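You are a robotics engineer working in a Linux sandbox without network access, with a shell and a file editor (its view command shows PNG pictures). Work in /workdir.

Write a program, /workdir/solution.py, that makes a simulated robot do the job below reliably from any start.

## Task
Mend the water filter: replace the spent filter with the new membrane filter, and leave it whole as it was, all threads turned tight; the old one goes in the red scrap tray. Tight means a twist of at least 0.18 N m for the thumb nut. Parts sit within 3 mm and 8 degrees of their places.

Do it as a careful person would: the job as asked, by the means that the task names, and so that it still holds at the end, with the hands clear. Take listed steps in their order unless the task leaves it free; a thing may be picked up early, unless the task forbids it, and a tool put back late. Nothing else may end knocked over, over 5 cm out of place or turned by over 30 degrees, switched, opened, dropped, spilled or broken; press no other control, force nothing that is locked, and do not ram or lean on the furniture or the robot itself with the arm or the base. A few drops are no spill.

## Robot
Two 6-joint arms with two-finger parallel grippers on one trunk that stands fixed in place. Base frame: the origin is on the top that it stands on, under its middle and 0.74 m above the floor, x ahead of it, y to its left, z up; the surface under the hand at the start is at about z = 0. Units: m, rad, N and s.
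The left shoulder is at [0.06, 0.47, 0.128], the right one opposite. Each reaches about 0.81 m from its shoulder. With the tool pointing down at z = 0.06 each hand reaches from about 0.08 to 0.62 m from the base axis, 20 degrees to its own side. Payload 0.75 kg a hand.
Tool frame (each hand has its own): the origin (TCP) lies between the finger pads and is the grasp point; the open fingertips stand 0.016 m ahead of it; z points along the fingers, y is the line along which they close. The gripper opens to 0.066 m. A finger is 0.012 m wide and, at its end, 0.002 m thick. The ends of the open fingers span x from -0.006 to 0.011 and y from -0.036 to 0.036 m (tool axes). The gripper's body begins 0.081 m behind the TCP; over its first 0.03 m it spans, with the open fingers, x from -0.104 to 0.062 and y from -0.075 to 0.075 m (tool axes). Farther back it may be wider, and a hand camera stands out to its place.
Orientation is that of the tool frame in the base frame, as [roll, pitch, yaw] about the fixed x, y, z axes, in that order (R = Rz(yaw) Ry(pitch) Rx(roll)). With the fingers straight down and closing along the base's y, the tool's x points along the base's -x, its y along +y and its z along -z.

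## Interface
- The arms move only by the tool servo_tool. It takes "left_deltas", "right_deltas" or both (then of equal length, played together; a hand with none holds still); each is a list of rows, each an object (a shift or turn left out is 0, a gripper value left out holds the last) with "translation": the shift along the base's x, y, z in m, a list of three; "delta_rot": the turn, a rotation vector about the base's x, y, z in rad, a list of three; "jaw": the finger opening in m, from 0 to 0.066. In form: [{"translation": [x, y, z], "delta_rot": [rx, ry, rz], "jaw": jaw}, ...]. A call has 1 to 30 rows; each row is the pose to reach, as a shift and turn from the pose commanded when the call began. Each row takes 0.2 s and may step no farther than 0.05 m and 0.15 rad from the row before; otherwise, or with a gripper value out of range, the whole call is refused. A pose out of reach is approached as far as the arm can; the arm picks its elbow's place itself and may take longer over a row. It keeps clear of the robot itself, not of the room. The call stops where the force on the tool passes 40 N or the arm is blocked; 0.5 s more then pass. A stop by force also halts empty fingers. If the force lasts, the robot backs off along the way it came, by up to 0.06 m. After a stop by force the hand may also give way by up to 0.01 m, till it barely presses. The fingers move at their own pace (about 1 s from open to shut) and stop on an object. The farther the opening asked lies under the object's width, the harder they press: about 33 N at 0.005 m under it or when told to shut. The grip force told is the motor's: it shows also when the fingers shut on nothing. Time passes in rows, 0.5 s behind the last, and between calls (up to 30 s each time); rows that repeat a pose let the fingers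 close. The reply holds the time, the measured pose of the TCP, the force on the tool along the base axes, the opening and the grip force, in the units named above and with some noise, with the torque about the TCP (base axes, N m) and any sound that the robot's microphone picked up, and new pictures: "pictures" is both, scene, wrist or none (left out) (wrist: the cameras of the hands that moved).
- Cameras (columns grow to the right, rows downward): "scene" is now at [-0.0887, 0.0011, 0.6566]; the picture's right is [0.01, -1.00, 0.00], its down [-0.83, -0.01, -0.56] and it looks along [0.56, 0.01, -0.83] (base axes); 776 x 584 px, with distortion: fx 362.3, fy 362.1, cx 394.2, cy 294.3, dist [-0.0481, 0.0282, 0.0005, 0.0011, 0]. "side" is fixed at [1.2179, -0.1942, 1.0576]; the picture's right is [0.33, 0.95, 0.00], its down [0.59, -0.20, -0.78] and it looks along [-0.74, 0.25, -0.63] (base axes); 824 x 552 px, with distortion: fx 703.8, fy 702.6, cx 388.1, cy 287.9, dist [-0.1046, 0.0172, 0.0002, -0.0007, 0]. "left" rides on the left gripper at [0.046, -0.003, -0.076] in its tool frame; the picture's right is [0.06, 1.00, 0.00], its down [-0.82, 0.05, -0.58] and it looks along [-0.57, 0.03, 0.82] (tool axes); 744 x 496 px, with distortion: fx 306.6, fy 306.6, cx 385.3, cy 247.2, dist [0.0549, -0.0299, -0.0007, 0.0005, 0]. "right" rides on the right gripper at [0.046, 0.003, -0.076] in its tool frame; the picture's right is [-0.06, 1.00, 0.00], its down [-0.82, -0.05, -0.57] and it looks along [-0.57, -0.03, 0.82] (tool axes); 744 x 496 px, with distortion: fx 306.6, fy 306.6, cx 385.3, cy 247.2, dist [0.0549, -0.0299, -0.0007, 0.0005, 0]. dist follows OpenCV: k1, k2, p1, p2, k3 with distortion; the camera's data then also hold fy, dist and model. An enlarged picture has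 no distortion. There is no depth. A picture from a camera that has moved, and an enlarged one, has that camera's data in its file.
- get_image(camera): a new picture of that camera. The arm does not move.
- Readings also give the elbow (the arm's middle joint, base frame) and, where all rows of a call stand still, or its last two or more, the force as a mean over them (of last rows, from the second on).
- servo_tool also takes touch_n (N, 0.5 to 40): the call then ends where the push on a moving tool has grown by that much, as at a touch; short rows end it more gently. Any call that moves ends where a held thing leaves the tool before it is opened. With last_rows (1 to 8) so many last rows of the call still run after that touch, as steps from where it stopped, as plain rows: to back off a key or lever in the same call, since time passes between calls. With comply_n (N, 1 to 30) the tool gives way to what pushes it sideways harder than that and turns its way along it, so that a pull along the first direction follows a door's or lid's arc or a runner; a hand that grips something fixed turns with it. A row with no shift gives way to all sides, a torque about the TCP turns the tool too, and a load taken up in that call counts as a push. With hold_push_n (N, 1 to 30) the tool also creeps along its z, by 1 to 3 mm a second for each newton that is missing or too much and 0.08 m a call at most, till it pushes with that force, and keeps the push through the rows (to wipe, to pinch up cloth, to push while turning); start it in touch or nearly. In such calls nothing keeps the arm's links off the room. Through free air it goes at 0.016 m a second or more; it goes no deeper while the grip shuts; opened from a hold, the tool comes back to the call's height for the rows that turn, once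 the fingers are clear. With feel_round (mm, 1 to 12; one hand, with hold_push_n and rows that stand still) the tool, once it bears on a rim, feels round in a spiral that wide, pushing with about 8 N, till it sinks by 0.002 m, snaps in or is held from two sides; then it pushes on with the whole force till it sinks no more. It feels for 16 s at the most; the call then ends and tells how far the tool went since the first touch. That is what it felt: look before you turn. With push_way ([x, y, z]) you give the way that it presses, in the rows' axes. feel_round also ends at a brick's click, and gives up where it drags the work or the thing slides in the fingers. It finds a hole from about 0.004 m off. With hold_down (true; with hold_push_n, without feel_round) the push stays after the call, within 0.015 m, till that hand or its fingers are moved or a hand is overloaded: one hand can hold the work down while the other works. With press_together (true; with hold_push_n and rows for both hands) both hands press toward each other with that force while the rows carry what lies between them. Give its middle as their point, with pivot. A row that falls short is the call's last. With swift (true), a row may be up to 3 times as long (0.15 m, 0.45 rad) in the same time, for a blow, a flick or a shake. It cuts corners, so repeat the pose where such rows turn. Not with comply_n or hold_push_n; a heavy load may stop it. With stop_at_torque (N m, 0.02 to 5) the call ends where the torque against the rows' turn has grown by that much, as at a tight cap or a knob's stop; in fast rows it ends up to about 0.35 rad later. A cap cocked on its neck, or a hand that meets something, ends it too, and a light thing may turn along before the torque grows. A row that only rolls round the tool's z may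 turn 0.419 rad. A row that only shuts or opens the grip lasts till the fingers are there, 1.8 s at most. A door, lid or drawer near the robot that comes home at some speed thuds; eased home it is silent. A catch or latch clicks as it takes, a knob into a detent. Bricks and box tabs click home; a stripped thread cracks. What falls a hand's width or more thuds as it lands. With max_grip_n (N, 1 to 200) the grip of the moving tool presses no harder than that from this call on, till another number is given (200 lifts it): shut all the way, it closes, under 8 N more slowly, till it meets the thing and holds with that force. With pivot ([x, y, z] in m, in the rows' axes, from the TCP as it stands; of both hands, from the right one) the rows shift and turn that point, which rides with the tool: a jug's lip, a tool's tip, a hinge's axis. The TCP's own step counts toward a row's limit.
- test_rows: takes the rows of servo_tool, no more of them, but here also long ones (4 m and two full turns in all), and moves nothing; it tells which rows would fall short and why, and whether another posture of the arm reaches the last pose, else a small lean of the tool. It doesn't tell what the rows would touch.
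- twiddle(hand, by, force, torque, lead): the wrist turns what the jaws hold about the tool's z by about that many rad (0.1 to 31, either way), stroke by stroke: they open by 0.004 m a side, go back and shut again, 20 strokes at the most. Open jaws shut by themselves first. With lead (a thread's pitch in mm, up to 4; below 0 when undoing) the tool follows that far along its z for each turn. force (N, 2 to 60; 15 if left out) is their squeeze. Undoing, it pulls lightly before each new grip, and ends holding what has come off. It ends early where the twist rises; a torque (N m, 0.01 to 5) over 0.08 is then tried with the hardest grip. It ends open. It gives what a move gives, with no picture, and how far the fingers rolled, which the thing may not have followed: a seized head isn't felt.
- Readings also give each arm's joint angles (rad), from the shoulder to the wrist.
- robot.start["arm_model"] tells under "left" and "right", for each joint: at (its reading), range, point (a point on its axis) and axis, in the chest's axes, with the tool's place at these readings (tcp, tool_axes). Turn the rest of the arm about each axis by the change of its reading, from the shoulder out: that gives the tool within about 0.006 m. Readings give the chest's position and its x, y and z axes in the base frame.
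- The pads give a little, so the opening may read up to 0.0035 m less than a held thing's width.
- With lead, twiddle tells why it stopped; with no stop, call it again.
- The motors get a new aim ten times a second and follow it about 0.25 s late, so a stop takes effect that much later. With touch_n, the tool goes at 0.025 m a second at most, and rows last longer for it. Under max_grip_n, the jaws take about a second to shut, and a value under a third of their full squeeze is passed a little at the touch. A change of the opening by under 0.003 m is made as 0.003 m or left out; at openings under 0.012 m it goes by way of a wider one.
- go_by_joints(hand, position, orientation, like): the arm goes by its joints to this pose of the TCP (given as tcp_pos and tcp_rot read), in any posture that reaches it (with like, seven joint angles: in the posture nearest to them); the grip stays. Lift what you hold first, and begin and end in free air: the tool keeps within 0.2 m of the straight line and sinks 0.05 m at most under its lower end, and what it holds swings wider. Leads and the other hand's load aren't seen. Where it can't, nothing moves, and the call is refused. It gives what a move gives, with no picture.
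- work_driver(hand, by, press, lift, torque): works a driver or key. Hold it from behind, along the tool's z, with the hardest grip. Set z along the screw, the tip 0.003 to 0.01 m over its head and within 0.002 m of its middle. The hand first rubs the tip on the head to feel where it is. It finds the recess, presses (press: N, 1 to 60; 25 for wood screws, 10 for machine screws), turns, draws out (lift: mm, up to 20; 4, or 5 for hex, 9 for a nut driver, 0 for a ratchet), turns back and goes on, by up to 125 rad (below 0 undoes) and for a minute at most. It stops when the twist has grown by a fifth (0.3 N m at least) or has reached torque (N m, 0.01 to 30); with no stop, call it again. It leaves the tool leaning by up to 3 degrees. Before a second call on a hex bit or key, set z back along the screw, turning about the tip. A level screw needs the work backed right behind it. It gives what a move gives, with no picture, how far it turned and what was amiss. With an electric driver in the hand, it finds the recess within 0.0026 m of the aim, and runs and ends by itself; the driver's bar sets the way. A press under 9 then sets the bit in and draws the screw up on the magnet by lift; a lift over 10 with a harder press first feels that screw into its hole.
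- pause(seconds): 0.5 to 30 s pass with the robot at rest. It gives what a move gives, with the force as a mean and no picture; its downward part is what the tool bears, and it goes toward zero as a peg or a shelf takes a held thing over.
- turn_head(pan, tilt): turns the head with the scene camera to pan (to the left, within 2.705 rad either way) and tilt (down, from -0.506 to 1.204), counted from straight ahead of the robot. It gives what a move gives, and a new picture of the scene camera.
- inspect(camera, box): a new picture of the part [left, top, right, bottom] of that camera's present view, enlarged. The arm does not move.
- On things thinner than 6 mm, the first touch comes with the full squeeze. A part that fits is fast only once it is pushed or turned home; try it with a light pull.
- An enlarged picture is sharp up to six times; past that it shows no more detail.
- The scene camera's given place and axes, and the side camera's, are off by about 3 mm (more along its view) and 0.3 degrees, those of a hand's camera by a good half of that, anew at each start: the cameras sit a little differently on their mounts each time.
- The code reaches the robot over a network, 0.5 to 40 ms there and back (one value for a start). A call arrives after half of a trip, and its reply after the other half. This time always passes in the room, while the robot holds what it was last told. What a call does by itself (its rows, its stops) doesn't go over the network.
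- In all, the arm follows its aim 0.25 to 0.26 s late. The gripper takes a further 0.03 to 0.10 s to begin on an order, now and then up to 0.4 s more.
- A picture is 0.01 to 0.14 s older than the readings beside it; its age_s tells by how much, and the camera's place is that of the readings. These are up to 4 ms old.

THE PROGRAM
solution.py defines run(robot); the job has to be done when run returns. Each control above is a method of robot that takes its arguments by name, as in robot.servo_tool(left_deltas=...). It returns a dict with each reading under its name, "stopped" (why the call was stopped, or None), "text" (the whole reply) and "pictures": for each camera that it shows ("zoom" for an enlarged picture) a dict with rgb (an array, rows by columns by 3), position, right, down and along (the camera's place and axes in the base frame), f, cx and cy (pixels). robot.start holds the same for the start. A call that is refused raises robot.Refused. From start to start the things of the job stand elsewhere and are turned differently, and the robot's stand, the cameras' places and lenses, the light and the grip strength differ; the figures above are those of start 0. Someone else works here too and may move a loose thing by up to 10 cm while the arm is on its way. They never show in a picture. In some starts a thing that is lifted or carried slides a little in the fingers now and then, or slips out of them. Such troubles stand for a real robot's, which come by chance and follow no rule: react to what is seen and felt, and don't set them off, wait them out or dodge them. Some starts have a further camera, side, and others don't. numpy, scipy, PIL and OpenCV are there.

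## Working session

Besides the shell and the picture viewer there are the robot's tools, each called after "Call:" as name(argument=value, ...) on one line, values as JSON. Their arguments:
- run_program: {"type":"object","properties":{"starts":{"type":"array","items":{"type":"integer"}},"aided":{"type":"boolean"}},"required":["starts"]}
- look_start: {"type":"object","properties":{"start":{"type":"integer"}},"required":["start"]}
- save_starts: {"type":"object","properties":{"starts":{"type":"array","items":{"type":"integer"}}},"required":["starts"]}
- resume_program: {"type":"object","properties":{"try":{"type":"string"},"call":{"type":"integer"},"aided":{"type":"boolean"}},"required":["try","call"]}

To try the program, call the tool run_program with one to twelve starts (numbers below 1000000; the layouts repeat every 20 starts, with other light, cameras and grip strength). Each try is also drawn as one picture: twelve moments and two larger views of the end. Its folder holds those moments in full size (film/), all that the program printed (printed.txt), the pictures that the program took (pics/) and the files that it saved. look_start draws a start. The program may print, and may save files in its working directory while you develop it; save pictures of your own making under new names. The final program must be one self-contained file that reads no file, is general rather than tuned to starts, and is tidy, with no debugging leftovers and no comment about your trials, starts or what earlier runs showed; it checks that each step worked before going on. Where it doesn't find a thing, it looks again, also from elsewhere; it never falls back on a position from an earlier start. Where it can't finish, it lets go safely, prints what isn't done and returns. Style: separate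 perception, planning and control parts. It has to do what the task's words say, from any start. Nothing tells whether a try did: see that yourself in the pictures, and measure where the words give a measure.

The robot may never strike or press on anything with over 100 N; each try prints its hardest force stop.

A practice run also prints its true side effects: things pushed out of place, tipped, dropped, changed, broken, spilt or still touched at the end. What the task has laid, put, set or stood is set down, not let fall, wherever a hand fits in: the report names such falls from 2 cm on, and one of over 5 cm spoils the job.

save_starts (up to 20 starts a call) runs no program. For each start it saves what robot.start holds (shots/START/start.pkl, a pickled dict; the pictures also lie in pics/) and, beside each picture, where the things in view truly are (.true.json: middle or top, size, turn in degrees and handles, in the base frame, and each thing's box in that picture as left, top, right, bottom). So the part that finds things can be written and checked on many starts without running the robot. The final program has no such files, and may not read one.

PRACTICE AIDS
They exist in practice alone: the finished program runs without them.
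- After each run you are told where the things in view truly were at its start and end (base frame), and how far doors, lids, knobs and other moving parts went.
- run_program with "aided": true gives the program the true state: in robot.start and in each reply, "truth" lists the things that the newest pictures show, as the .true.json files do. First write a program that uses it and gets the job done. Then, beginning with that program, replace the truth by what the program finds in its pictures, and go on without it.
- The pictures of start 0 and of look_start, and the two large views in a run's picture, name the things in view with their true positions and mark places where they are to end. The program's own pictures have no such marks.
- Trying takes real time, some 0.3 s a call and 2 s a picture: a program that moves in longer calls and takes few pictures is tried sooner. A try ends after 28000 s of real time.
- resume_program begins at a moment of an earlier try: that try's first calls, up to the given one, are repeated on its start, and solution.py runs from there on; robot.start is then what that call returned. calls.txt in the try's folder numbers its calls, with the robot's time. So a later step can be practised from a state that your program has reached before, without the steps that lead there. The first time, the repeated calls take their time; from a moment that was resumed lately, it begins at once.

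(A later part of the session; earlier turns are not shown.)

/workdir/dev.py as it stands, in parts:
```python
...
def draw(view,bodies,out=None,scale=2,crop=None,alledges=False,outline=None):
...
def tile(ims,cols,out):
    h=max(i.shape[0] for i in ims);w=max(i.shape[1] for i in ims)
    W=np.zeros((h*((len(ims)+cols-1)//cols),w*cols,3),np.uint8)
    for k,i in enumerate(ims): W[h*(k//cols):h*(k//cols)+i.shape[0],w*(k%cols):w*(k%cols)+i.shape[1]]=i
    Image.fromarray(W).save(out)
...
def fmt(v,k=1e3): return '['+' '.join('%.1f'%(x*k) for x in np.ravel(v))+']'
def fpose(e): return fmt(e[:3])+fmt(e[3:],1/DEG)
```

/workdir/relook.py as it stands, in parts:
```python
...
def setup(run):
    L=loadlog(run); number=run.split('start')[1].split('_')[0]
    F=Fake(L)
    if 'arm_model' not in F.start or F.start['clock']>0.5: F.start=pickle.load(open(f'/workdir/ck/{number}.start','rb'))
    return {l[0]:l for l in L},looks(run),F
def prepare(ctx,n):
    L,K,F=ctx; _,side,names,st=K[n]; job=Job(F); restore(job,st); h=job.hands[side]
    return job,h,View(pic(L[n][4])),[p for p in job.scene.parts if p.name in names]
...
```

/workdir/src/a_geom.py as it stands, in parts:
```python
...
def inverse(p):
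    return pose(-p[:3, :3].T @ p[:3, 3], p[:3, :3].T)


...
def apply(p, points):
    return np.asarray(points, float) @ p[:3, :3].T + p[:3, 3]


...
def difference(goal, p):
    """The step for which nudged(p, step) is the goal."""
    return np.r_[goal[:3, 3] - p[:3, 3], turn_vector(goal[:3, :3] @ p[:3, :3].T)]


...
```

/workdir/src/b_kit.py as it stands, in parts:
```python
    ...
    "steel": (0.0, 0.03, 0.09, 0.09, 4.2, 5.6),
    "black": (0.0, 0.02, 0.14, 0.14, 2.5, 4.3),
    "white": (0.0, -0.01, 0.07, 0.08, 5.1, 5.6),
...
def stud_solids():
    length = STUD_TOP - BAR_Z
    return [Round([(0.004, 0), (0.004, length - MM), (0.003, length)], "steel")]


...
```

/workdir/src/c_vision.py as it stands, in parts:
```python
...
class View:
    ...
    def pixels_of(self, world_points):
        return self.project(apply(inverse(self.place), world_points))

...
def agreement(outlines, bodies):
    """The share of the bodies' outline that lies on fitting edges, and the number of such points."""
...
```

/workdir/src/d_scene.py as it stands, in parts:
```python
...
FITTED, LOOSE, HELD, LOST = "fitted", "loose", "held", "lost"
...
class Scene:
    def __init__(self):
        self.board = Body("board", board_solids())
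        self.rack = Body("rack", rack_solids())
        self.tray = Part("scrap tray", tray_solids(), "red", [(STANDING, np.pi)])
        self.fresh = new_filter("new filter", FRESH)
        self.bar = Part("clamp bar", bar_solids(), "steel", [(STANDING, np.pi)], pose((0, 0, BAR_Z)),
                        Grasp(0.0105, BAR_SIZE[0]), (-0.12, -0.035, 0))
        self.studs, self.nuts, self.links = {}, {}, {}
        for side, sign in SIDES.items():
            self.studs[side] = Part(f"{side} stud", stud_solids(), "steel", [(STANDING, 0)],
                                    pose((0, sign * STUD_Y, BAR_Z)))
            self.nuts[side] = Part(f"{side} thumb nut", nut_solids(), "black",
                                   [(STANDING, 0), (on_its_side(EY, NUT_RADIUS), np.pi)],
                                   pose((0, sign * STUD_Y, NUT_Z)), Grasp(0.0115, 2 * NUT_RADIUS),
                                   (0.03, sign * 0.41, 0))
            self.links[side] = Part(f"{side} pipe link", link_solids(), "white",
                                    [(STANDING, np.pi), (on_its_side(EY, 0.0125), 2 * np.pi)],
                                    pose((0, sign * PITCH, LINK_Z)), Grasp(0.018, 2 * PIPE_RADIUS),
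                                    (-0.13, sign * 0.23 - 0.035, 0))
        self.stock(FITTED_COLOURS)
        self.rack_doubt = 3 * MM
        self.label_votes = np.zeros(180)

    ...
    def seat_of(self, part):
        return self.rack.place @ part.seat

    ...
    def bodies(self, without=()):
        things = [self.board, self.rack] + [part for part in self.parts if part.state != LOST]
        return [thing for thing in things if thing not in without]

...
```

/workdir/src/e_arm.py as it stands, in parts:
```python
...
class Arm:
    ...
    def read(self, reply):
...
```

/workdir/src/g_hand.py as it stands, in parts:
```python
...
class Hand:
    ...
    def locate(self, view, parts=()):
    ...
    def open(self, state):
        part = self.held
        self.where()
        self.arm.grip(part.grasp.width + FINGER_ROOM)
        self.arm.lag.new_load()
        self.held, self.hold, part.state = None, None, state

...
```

```bash
cd /workdir && export OMP_NUM_THREADS=1 && python3 - <<'E'
p='src/b_kit.py'; s=open(p).read()
s=s.replace('''    "black": (0.0''','''    "screw": (0.0, 0.0, 0.10, 0.11, 3.8, 5.6),
    "black": (0.0''').replace('(0.003, length)], "steel")','(0.003, length)], "screw")')
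open(p,'w').write(s)
p='src/d_scene.py'; s=open(p).read()
s=s.replace('stud_solids(), "steel"','stud_solids(), "screw"')
open(p,'w').write(s)
E
grep -n "look" runs/008_start1/trace.txt | sed -n 28,60p | cut -c1-150
cat > t28.py <<'E'
from relook import *
ims=[]
for run,n,side in eval(sys.argv[1]):
    ctx=setup(run); job,h,view,parts=prepare(ctx,n); S=job.scene; stud=S.studs[side]
    if S.nuts[side].state==FITTED: S.nuts[side].state=LOST
    for k in range(2):
        h.locate(view,[stud]); print(run,n,fmt(apply(inverse(S.rack.place),stud.place[:3,3])),agreement(h.outlines,[stud]),'bar',fpose(difference(S.bar.place,S.seat_of(S.bar))))
    c=view.pixels_of(apply(stud.place,(0,0,0.02))).astype(int); c=np.clip(c,(60,60),view.size-60)
    ims.append(draw(view,S.bodies()+[h.fingers],scale=3,crop=(c[0]-60,c[1]-60,c[0]+60,c[1]+60)))
tile(ims,4,'v/a.png')
E
python3 t28.py "[('008_start8',381,'right'),('008_start8',383,'right'),('008_start11',356,'right'),('008_start1',266,'right'),('008_start1',292,'right')]"
```

```text
118:#125 t187 l look False 0.00/0 corr [0.0 0.0 0.0][0.0 0.0 0.0] | left thumb nut err[1.9 0.7 1.8] z45.3 tilt 0.7/1 0.78/51; hold [-0.6 0.2 1.2][-0.1
120:#127 t189 l look False 0.00/0 corr [0.0 0.0 0.0][0.0 0.0 0.0] | left thumb nut err[3.3 1.1 1.1] z3.6 tilt 0.6/1 0.82/53; hold [-0.8 0.2 1.5][-0.5 
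127:#134 t196 l look False 0.24/48 corr [0.0 0.0 0.0][0.0 0.0 0.0] | left thumb nut err[2.8 1.5 -0.5] z0.0 tilt 0.0/0 0.83/48;
132:#138 t204 r look True 0.93/911 corr [-0.1 0.8 0.0][0.1 -0.1 -0.0] | right thumb nut err[-0.4 -0.1 -0.3] z157.2 tilt 0.0/0 0.84/46;
134:#140 t205 r look True 0.93/906 corr [-0.2 0.2 -0.3][-0.0 0.0 0.1] | right thumb nut err[-0.1 -0.1 -0.6] z156.9 tilt 0.0/0 0.84/59;
139:#143 t208 r look True 0.92/668 corr [0.9 0.2 0.3][-0.1 -0.0 0.1] | right thumb nut err[-0.4 -0.3 0.2] z157.7 tilt 0.0/0 0.68/64;
146:#151 t221 r look True 0.91/651 corr [0.2 -0.0 0.2][-0.1 -0.0 0.0] | right thumb nut err[-0.6 -0.3 0.3] z158.8 tilt 0.0/0 0.69/61;
153:#160 t234 r look True 0.92/664 corr [0.1 0.2 0.3][-0.1 -0.0 0.1] | right thumb nut err[-0.7 -0.3 0.6] z160.1 tilt 0.0/0 0.65/59;
160:#168 t246 r look True 0.93/671 corr [0.2 -0.1 0.1][-0.1 -0.0 -0.0] | right thumb nut err[-0.9 -0.2 0.7] z161.2 tilt 0.0/0 0.66/57;
167:#177 t260 r look True 0.94/682 corr [0.1 0.0 -0.0][-0.1 -0.0 0.1] | right thumb nut err[-0.0 -0.3 0.9] z162.4 tilt 0.0/0 0.67/61;
174:#185 t272 r look True 0.94/665 corr [0.1 0.1 0.1][-0.1 -0.0 -0.0] | right thumb nut err[-0.2 -0.3 0.1] z163.6 tilt 0.0/0 0.76/67;
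181:#194 t286 r look True 0.95/671 corr [0.3 0.2 0.2][-0.1 -0.1 0.0] | right thumb nut err[-0.4 -0.3 0.3] z164.8 tilt 0.0/0 0.76/69;
187:#201 t295 r look True 0.94/620 corr [0.4 0.2 0.1][-0.1 0.1 0.0] | right thumb nut err[-0.7 0.0 -0.3] z201.2 tilt 1.3/0 0.78/51; hold [0.0 -0.0 0.6
189:#204 t309 r look True 0.79/101 corr [-0.0 0.1 -0.1][-0.0 0.0 -0.0] | right thumb nut:- 0.78/52; hold [0.0 -0.1 0.8][2.6 -0.0 110.7]
191:#206 t311 r look True 1.00/88 corr [0.0 0.9 0.6][0.0 0.0 -0.0] | right thumb nut:- 0.77/51; hold [0.1 -0.0 0.8][3.0 0.1 110.7]
196:#211 t315 r look True 0.80/149 corr [-0.1 -0.6 -0.3][-0.0 -0.0 0.0] | right thumb nut:- 0.85/50;
200:#214 t323 r look True 0.95/692 corr [-0.2 -0.1 0.1][0.1 0.2 -0.2] | clamp bar err[0.1 0.1 -0.2] z148.2 tilt 0.0/0 yaw -0.4/0 0.95/218;
202:#216 t325 r look True 0.93/740 corr [-0.0 0.1 0.2][-0.0 0.0 0.0] | clamp bar err[0.2 0.0 -0.1] z148.3 tilt 0.0/0 yaw -0.2/0 0.92/256;
210:#223 t333 r look True 0.97/258 corr [-0.2 0.1 -0.1][0.1 0.1 -0.1] | clamp bar err[-0.1 0.1 -0.2] z187.2 tilt 0.8/1 yaw -0.4/0 0.95/434; hold [0.1 
212:#225 t338 r look True 0.73/270 corr [-1.0 0.2 -0.4][0.2 0.1 0.2] | clamp bar err[-0.2 -0.3 -1.3] z49.1 tilt 0.5/0 yaw 0.4/0 0.98/447; hold [0.1 0.
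214:#227 t339 r look True 0.84/232 corr [-0.5 0.0 -0.1][0.0 0.0 0.0] | clamp bar err[-0.6 -0.1 -1.4] z13.0 tilt 0.4/1 yaw 0.2/0 0.97/440; hold [0.0 0.
221:#234 t346 r look True 0.85/752 corr [0.4 -0.0 1.2][0.1 0.0 -0.0] | clamp bar err[-0.4 -0.1 -0.5] z9.0 tilt 0.0/0 yaw 0.2/0 0.99/394;
226:#238 t358 l look True 0.85/646 corr [0.5 -0.3 1.2][-0.1 0.1 0.0] | spent filter err[0.5 0.2 -0.5] z23.0 tilt 0.0/0 yaw -0.4/0 0.54/79;
228:#240 t360 l look True 0.81/674 corr [-0.0 0.0 0.3][-0.1 0.0 0.0] | spent filter err[0.3 0.3 -0.5] z23.0 tilt 0.1/0 yaw -0.4/0 0.58/85;
236:#251 t372 l look True 0.93/557 corr [-0.2 -0.0 0.4][-0.1 0.0 0.0] | spent filter err[-0.1 0.6 0.1] z59.6 tilt 0.4/0 yaw -0.4/0 0.60/75; hold [0.1 
238:#253 t378 l look True 0.91/514 corr [-1.2 -0.0 -0.9][0.0 0.1 -0.1] | spent filter err[-0.9 -0.2 -0.6] z55.9 tilt 0.3/0 yaw -0.3/0 0.83/106; hold [
240:#255 t380 l look True 0.90/500 corr [-0.1 -0.1 -0.2][0.0 0.0 -0.1] | spent filter err[0.1 -0.2 -0.7] z15.8 tilt 0.3/0 yaw -0.5/0 0.76/74; hold [-0
247:#262 t387 l look True 0.88/681 corr [-0.1 0.2 -0.2][-0.1 0.0 0.0] | spent filter err[0.2 -0.6 -0.5] z13.0 tilt 0.0/0 yaw -0.4/0 0.61/77;
252:#266 t394 r look True 0.92/523 corr [0.1 0.0 -0.8][0.1 0.0 0.0] | new filter err[-0.3 -0.1 -0.5] z9.0 tilt 0.0/0 yaw -7.7/0 0.99/110;
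254:#268 t395 r look True 0.94/528 corr [-0.1 -0.0 0.2][0.0 0.0 0.1] | new filter err[-0.2 -0.2 -0.5] z9.0 tilt 0.0/0 yaw -7.7/0 0.99/127;
260:#274 t402 r look True 0.90/370 corr [0.1 -0.3 -0.4][-0.0 -0.0 0.0] | new filter err[0.2 -0.5 -0.8] z52.7 tilt 0.3/0 yaw -7.7/0 0.77/78; hold [-0.0
262:#276 t407 r look True 0.87/676 corr [-0.4 -0.0 -0.2][0.1 -0.0 -0.0] | new filter err[-0.5 0.3 -0.0] z70.5 tilt 0.2/0 yaw -0.3/7 0.73/65; hold [-0.
264:#278 t409 r look True 0.84/563 corr [-0.0 0.1 0.1][0.0 -0.1 -0.0] | new filter err[-0.3 -0.1 -0.1] z41.4 tilt 0.5/0 yaw -0.3/7 0.89/90; hold [0.6 
008_start8 381 [0.0 -149.9 148.2] (0.35714285714285715, 5) bar [-1.3 -1.3 0.7][-0.5 0.2 -0.4]
008_start8 381 [-0.1 -149.7 148.2] (0.5, 7) bar [-1.3 -1.3 0.7][-0.5 0.2 -0.4]
008_start8 383 [-0.1 -149.9 148.2] (0.4117647058823529, 7) bar [-1.3 -1.3 0.7][-0.5 0.2 -0.4]
008_start8 383 [-0.1 -149.8 148.2] (0.4375, 7) bar [-1.3 -1.3 0.7][-0.5 0.2 -0.4]
008_start11 356 [0.0 -150.0 148.2] (0.21052631578947367, 4) bar [-1.0 0.3 0.3][-0.7 0.5 -0.2]
008_start11 356 [-0.0 -149.9 148.2] (0.16666666666666666, 3) bar [-1.0 0.3 0.3][-0.7 0.5 -0.2]
008_start1 266 [0.1 -149.9 148.2] (0.8703703703703703, 47) bar [-119.1 -31.6 -139.2][0.0 0.0 0.5]
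008_start1 266 [0.1 -150.0 148.2] (0.8679245283018868, 46) bar [-119.0 -31.7 -139.2][0.0 0.0 0.4]
008_start1 292 [0.1 -150.3 148.2] (0.9534883720930233, 41) bar [-118.9 -31.2 -139.2][0.0 0.0 0.4]
008_start1 292 [0.1 -150.5 148.2] (0.9523809523809523, 40) bar [-118.9 -31.2 -139.2][0.0 0.0 0.5]
```

```bash
cd /workdir && wc -l src/* && cat src/a_geom.py src/b_kit.py
```

```text
  247 src/a_geom.py
  121 src/b_kit.py
  297 src/c_vision.py
  223 src/d_scene.py
  316 src/e_arm.py
  136 src/f_plan.py
  214 src/g_hand.py
  253 src/h_job.py
   13 src/x_exp.py
   91 src/z_dev.py
 1911 total
import collections
import copy
import itertools

import cv2
import numpy as np
from scipy.optimize import linear_sum_assignment
from scipy.spatial import ConvexHull
from scipy.spatial.transform import Rotation

# ======================================================================================
# Geometry: poses are 4 x 4 matrices, lengths are metres, angles radians
# ======================================================================================

MM = 0.001
DEG = np.pi / 180
EX, EY, EZ = np.eye(3)


def turn(vector):
    return cv2.Rodrigues(np.asarray(vector, float).reshape(3, 1))[0]


def turn_vector(matrix):
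    return Rotation.from_matrix(matrix).as_rotvec()


def pose(position=(0, 0, 0), rotation=None):
    result = np.eye(4)
    result[:3, 3] = position
    if rotation is not None:
        result[:3, :3] = rotation
    return result


def inverse(p):
    return pose(-p[:3, :3].T @ p[:3, 3], p[:3, :3].T)


def tidied(p):
    """The pose with rounding errors taken out of its rotation."""
    rotation = p[:3, :3]
    return pose(p[:3, 3], rotation @ (3 * np.eye(3) - rotation.T @ rotation) / 2)


def apply(p, points):
    return np.asarray(points, float) @ p[:3, :3].T + p[:3, 3]


def shifted(p, shift):
    return pose(p[:3, 3] + shift, p[:3, :3])


def nudged(p, step):
    """The pose after a shift (step[:3]) and a turn about its origin (step[3:]), in outer axes."""
    return pose(p[:3, 3] + step[:3], turn(step[3:]) @ p[:3, :3])


def difference(goal, p):
    """The step for which nudged(p, step) is the goal."""
    return np.r_[goal[:3, 3] - p[:3, 3], turn_vector(goal[:3, :3] @ p[:3, :3].T)]


def norm(vectors):
    return np.sqrt(np.sum(np.square(vectors), axis=-1))


def unit(vectors):
    return vectors / np.maximum(norm(vectors), 1e-12)[..., None]


def angle_between(a, b):
    return float(np.arccos(np.clip(unit(a) @ unit(b), -1, 1)))


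def wrapped(angle):
    return (angle + np.pi) % (2 * np.pi) - np.pi


def yaw_of(p):
    return float(np.arctan2(p[1, 0] - p[0, 1], p[0, 0] + p[1, 1]))


def upright(position, yaw=0.0):
    return pose(position, turn(EZ * yaw))


def raised(p, height):
    return shifted(p, EZ * height)


def grid(*axes):
    return np.stack(np.meshgrid(*axes), -1).reshape(-1, len(axes))


# ======================================================================================
# Solids: they give points along their edges, can be hit by rays, and tell their distance
# ======================================================================================

EDGE_STEP = 1.0 * MM


def line_samples(a, b):
    count = max(2, int(norm(b - a) / EDGE_STEP))
    along = (np.arange(count) + 0.5)[:, None] / count
    return a + along * (b - a), np.tile((b - a) / count, (count, 1))


def join_samples(samples):
    if not samples:
        return np.zeros((0, 3)), np.zeros((0, 3))
    return np.vstack([s[0] for s in samples]), np.vstack([s[1] for s in samples])


class Hull:
    """The convex hull of some corners. Without 'traced' it only hides what is behind it."""

    label = None

    def __init__(self, corners, material, traced=True):
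        self.corners = np.array(corners, float)
        self.material = material
        hull = ConvexHull(self.corners)
        self.faces = hull.simplices
        self.planes = np.unique(np.round(hull.equations, 8), axis=0)
        self.middle = (self.corners.min(0) + self.corners.max(0)) / 2
        self.radius = norm(self.corners - self.middle).max()
        creases = set()
        for face, others in enumerate(hull.neighbors if traced else []):
            for other in others:
                if hull.equations[face, :3] @ hull.equations[other, :3] < 0.999:
                    creases.add(tuple(sorted(set(hull.simplices[face]) & set(hull.simplices[other]))))
        self.creases = join_samples([line_samples(*self.corners[list(c)]) for c in sorted(creases)])

    def edges(self, eye):
        return self.creases

    def hit(self, eye, rays):
        slope = self.planes[:, :3] @ rays.T
        gap = -(self.planes[:, :3] @ eye + self.planes[:, 3])[:, None]
        reach = gap / np.where(np.abs(slope) < 1e-12, 1e-12, slope)
        enter = np.where(slope < 0, reach, -np.inf).max(0)
        leave = np.where(slope >= 0, reach, np.inf).min(0)
        return np.where((enter < leave) & (enter > 0), enter, np.inf)

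    def distance(self, points):
        return (points @ self.planes[:, :3].T + self.planes[:, 3]).max(-1)

    def skin(self, step=0.01):
        """Points on the surface, about a step apart."""
        points = []
        for a, b, c in self.corners[self.faces]:
            count = int(np.ceil(max(norm(a - b), norm(b - c), norm(c - a)) / step))
            u, v = grid(*[np.linspace(0, 1, count + 1)] * 2).T
            points.append((a + np.outer(u, b - a) + np.outer(v, c - a))[u + v < 1.001])
        points = np.vstack(points)
        return np.vstack([self.corners, points[np.unique(np.round(points / step), axis=0, return_index=True)[1]]])


def block(size_x, size_y, low, high, material, at=(0, 0), traced=True):
    corners = [(at[0] + sx * size_x / 2, at[1] + sy * size_y / 2, z)
               for sx in (-1, 1) for sy in (-1, 1) for z in (low, high)]
    return Hull(corners, material, traced)


class Round:
    """A solid of revolution about the z axis of its frame, given by (radius, height) pairs.
    Between the two heights of 'label' it may have any colour."""

    def __init__(self, profile, material, frame=None, traced=True, label=None):
        self.profile = np.array(profile, float)
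        self.material, self.label = material, label
        self.frame = np.eye(4) if frame is None else frame
        self.back = inverse(self.frame)
        self.traced = traced
        low, high = self.profile[0, 1], self.profile[-1, 1]
        self.middle = apply(self.frame, [0, 0, (low + high) / 2])
        self.radius = np.hypot(self.profile[:, 0].max(), (high - low) / 2)
        self.bands = [(r0, z0, z1, (r1 - r0) / (z1 - z0))
                      for (r0, z0), (r1, z1) in zip(self.profile, self.profile[1:]) if z1 > z0]
        rims = []
        for radius, z in self.profile if traced else []:
            count = max(40, int(2 * np.pi * radius / EDGE_STEP))
            angles = np.arange(count) * 2 * np.pi / count
            cos, sin = radius * np.cos(angles), radius * np.sin(angles)
            rims.append((np.c_[cos, sin, np.full(count, z)], np.c_[-sin, cos, 0 * cos] * 2 * np.pi / count))
        self.rims = join_samples(rims)

    def edges(self, eye):
        x, y, z = apply(self.back, eye)
        samples = [self.rims]
        for r0, z0, z1, slope in self.bands if self.traced else []:
            ratio = (r0 + slope * (z - z0)) / max(np.hypot(x, y), 1e-9)
            for side in (-1, 1) if abs(ratio) < 1 else ():
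                angle = np.arctan2(y, x) + side * np.arccos(ratio)
                out = np.array([np.cos(angle), np.sin(angle), 0])
                samples.append(line_samples(r0 * out + z0 * EZ, (r0 + slope * (z1 - z0)) * out + z1 * EZ))
        points, steps = join_samples(samples)
        return apply(self.frame, points), steps @ self.frame[:3, :3].T

    def hit(self, eye, rays):
        ex, ey, ez = apply(self.back, eye)
        dx, dy, dz = (rays @ self.frame[:3, :3]).T
        dz = np.where(np.abs(dz) < 1e-9, 1e-9, dz)
        best = np.full(len(rays), np.inf)
        for r0, z0, z1, slope in self.bands:
            level = r0 + slope * (ez - z0)
            a = dx * dx + dy * dy - (slope * dz) ** 2
            a = np.where(np.abs(a) < 1e-12, 1e-12, a)
            b = ex * dx + ey * dy - level * slope * dz
            square = b * b - a * (ex * ex + ey * ey - level * level)
            reach = (-b - np.sqrt(np.maximum(square, 0))) / a
            z = ez + reach * dz
            best = np.where((square > 0) & (z >= z0) & (z <= z1) & (reach > 0) & (reach < best), reach, best)
            for z, radius in ((z0, r0), (z1, r0 + slope * (z1 - z0))):
                reach = (z - ez) / dz
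                inside = (ex + reach * dx) ** 2 + (ey + reach * dy) ** 2 <= radius * radius
                best = np.where(inside & (reach > 0) & (reach < best), reach, best)
        return best

    def distance(self, points):
        x, y, z = apply(self.back, points).T
        aside = np.hypot(x, y) - self.profile[:, 0].max()
        beyond = np.maximum(self.profile[0, 1] - z, z - self.profile[-1, 1])
        return np.where((aside > 0) & (beyond > 0), np.hypot(aside, beyond), np.maximum(aside, beyond))

    def skin(self, step=0.01):
        radius, low, high = self.profile[:, 0].max(), self.profile[0, 1], self.profile[-1, 1]
        angle, z = grid(np.arange(12) * np.pi / 6, np.linspace(low, high, 2 + int((high - low) / step))).T
        return apply(self.frame, np.c_[radius * np.cos(angle), radius * np.sin(angle), z])


class Body:
    """Solids that move as one."""

    def __init__(self, name, solids, place=None):
        self.name = name
        self.solids = solids
        self.place = np.eye(4) if place is None else place

    def distance(self, points):
        local = apply(inverse(self.place), points)
        return np.min([solid.distance(local) for solid in self.solids], axis=0)

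    def skin(self, step=0.01):
        return np.vstack([solid.skin(step) for solid in self.solids])

# ======================================================================================
# The kit and the fingers: what they look like. The rack's frame has its y along the row
# of filters and z = 0 on the table; a part's frame is at the middle of its underside
# ======================================================================================

# name: redness, blueness, their spreads, least and greatest brightness (see colour_features)
MATERIALS = {
    "unknown": (0.0, 0.0, 9.0, 9.0, 0.0, 9.0),
    "hidden": (0.0, 0.0, 9.0, 9.0, 0.0, 9.0),
    "table": (0.04, -0.10, 0.09, 0.14, 4.7, 5.6),
    "mat": (-0.23, 0.25, 0.12, 0.12, 4.0, 5.25),
    "base": (-0.10, 0.05, 0.08, 0.08, 4.1, 5.2),
    "steel": (0.0, 0.03, 0.09, 0.09, 4.2, 5.6),
    "screw": (0.0, 0.0, 0.10, 0.11, 3.8, 5.6),
    "black": (0.0, 0.02, 0.14, 0.14, 2.5, 4.3),
    "white": (0.0, -0.01, 0.07, 0.08, 5.1, 5.6),
    "seal": (-0.6, 0.5, 0.35, 0.25, 4.5, 5.5),
    "blue": (-0.6, 0.5, 0.35, 0.25, 4.4, 5.5),
    "green": (-0.75, -0.45, 0.35, 0.2, 4.1, 5.3),
    "brown": (0.45, -0.55, 0.18, 0.3, 3.9, 5.2),
    "stained": (0.09, -0.07, 0.09, 0.10, 4.4, 5.5),
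    "yellow": (0.13, -0.95, 0.12, 0.42, 4.7, 5.6),
    "cork": (0.35, -0.45, 0.16, 0.22, 4.3, 5.4),
    "red": (1.05, -0.05, 0.35, 0.18, 4.3, 5.5),
}
MATERIAL = {name: number for number, name in enumerate(MATERIALS)}
MATERIAL_TABLE = np.array(list(MATERIALS.values()), np.float32)
SPENT, FRESH = "brown", "yellow"
FITTED_COLOURS = ("white", "blue", SPENT, "green")

MAT_SIZE, MAT_TOP = np.array([0.3058, 0.6756]), 0.009
RING_Y, RING_RADIUS, RING_TOP = -0.2602, 0.030, 0.0227
PITCH, STUD_Y, STUD_TOP, BASE_TOP = 0.063, 0.150, 0.176, 0.0422
FOOT_Z, FILTER_RADIUS, FILTER_SHOULDER, FILTER_HEIGHT, NIPPLE_RADIUS = 0.023, 0.024, 0.125, 0.149, 0.008
LABEL_HEIGHTS, LABEL_HALF_ANGLE = (0.040, 0.100), 79 * DEG
BAR_Z, BAR_SIZE = 0.1482, (0.0371, 0.3355, 0.009)
NUT_Z, NUT_RADIUS, NUT_HEIGHT, THREAD_LEAD = 0.1572, 0.0147, 0.017, 0.00125
LINK_Z, PIPE_Z, PIPE_RADIUS = 0.158, 0.0256, 0.0075
TRAY_SIZE, TRAY_FLOOR = (0.1996, 0.104, 0.035), 0.004
SLOT_YS = PITCH * np.array([1.5, 0.5, -0.5, -1.5])


def board_solids():
    return [block(*MAT_SIZE + 0.08, -0.01, 0, "table", traced=False),
            block(*MAT_SIZE + 0.004, 0, MAT_TOP - 0.0002, "table", traced=False),
            block(*MAT_SIZE, MAT_TOP - 0.0002, MAT_TOP, "mat"),
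            Round([(RING_RADIUS, MAT_TOP), (RING_RADIUS, RING_TOP)], "cork", pose((0, RING_Y, 0)))]


def rack_solids():
    solids = [block(0.0913, 0.3438, MAT_TOP, 0.0112, "steel"),
              block(0.083, 0.335, 0.0112, BASE_TOP, "base", traced=False)]
    return solids + [Round([(0.007, BASE_TOP), (0.007, BAR_Z)], "steel", pose((0, y, 0))) for y in (-STUD_Y, STUD_Y)]


def stud_solids():
    length = STUD_TOP - BAR_Z
    return [Round([(0.004, 0), (0.004, length - MM), (0.003, length)], "screw")]


def filter_solids(colour):
    radius, top, nipple = FILTER_RADIUS, FILTER_SHOULDER, NIPPLE_RADIUS
    return [Round([(radius - 0.0042, 0), (radius, 0.0042), (radius, BASE_TOP - FOOT_Z), (radius, top - 0.0042),
                   (radius - 0.0042, top)], colour, label=LABEL_HEIGHTS),
            Round([(nipple, top), (nipple, FILTER_HEIGHT - 0.0027), (nipple - 0.0015, FILTER_HEIGHT)],
                  "stained" if colour == SPENT else "white")]


def bar_solids():
    top = BAR_SIZE[2]
    holes = [(y, 0.0092) for y in SLOT_YS] + [(-STUD_Y, 0.0052), (STUD_Y, 0.0052)]
    return [block(*BAR_SIZE[:2], 0, top, "steel")] + [
        Round([(radius, top), (radius, top + 0.0001)], "unknown", pose((0, y, 0))) for y, radius in holes]


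def nut_solids():
    return [Round([(0.0070, 0), (0.0070, 0.003)], "black", traced=False),
            Round([(0.0135, 0.003), (NUT_RADIUS, 0.0055), (NUT_RADIUS, 0.0160), (0.0139, NUT_HEIGHT)], "black")]


def link_solids():
    solids = [Round([(PIPE_RADIUS, -PITCH / 2), (PIPE_RADIUS, PITCH / 2)], "white",
                    pose((0, 0, PIPE_Z), turn(EX * np.pi / 2)))]
    for y in (-PITCH / 2, PITCH / 2):
        solids.append(Round([(0.0125, 0.0046), (0.0125, 0.031), (0.0097, 0.034)], "white", pose((0, y, 0))))
        solids.append(Round([(0.01245, 0), (0.01245, 0.0046)], "seal", pose((0, y, 0))))
    return solids


def tray_solids():
    length, width, height = TRAY_SIZE
    return [Hull([(sx * (length / 2 - a - taper), sy * (width / 2 - b - taper), z) for sx in (-1, 1) for sy in (-1, 1)
                  for a, b in ((0.006, 0), (0, 0.006)) for z, taper in ((0, 0.002), (height, 0))], "red")]


BLADE = np.array([(8.7, 0.2, 16.7), (-1.4, -0.1, 15.95), (-22.3, 5.65, -42.2), (15.6, 17.7, -19.9)]) * MM


def on_both_fingers(corners, opening, material, traced=False):
    return [Hull((corners + (0, opening / 2, 0)) * (1, side, 1), material, traced) for side in (-1, 1)]


def finger_solids(opening, traced=False):
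    """The fingers as the hand's camera sees them, in the tool's frame; only the blades have a known outline."""
    back = np.array([(8, 3, 9), (-1, 2, 10), (19, 7, -27), (19, 60, -27), (24, 7, -81), (24, 60, -81),
                     (-24, 7, -42), (-30, 7, -81), (-30, 60, -81)]) * MM
    return (on_both_fingers(BLADE, opening, "black" if traced else "hidden", traced)
            + on_both_fingers(back[2:] if traced else back, opening, "hidden"))


def finger_bulk(opening):
    """The room that the fingers need."""
    corners = np.vstack([BLADE, grid([-0.030, 0.024], [0, 0.042], [-0.081]), grid([-0.003, 0.010], [0.003], [0.016])])
    return on_both_fingers(corners, opening, "hidden")


def gripper_solids():
    """The gripper's body and its camera, in the tool's frame."""
    return [block(0.166, 0.150, -0.20, -0.081, "hidden", (-0.021, 0), False),
            block(0.055, 0.050, -0.10, -0.064, "hidden", (0.055, 0), False)]
```

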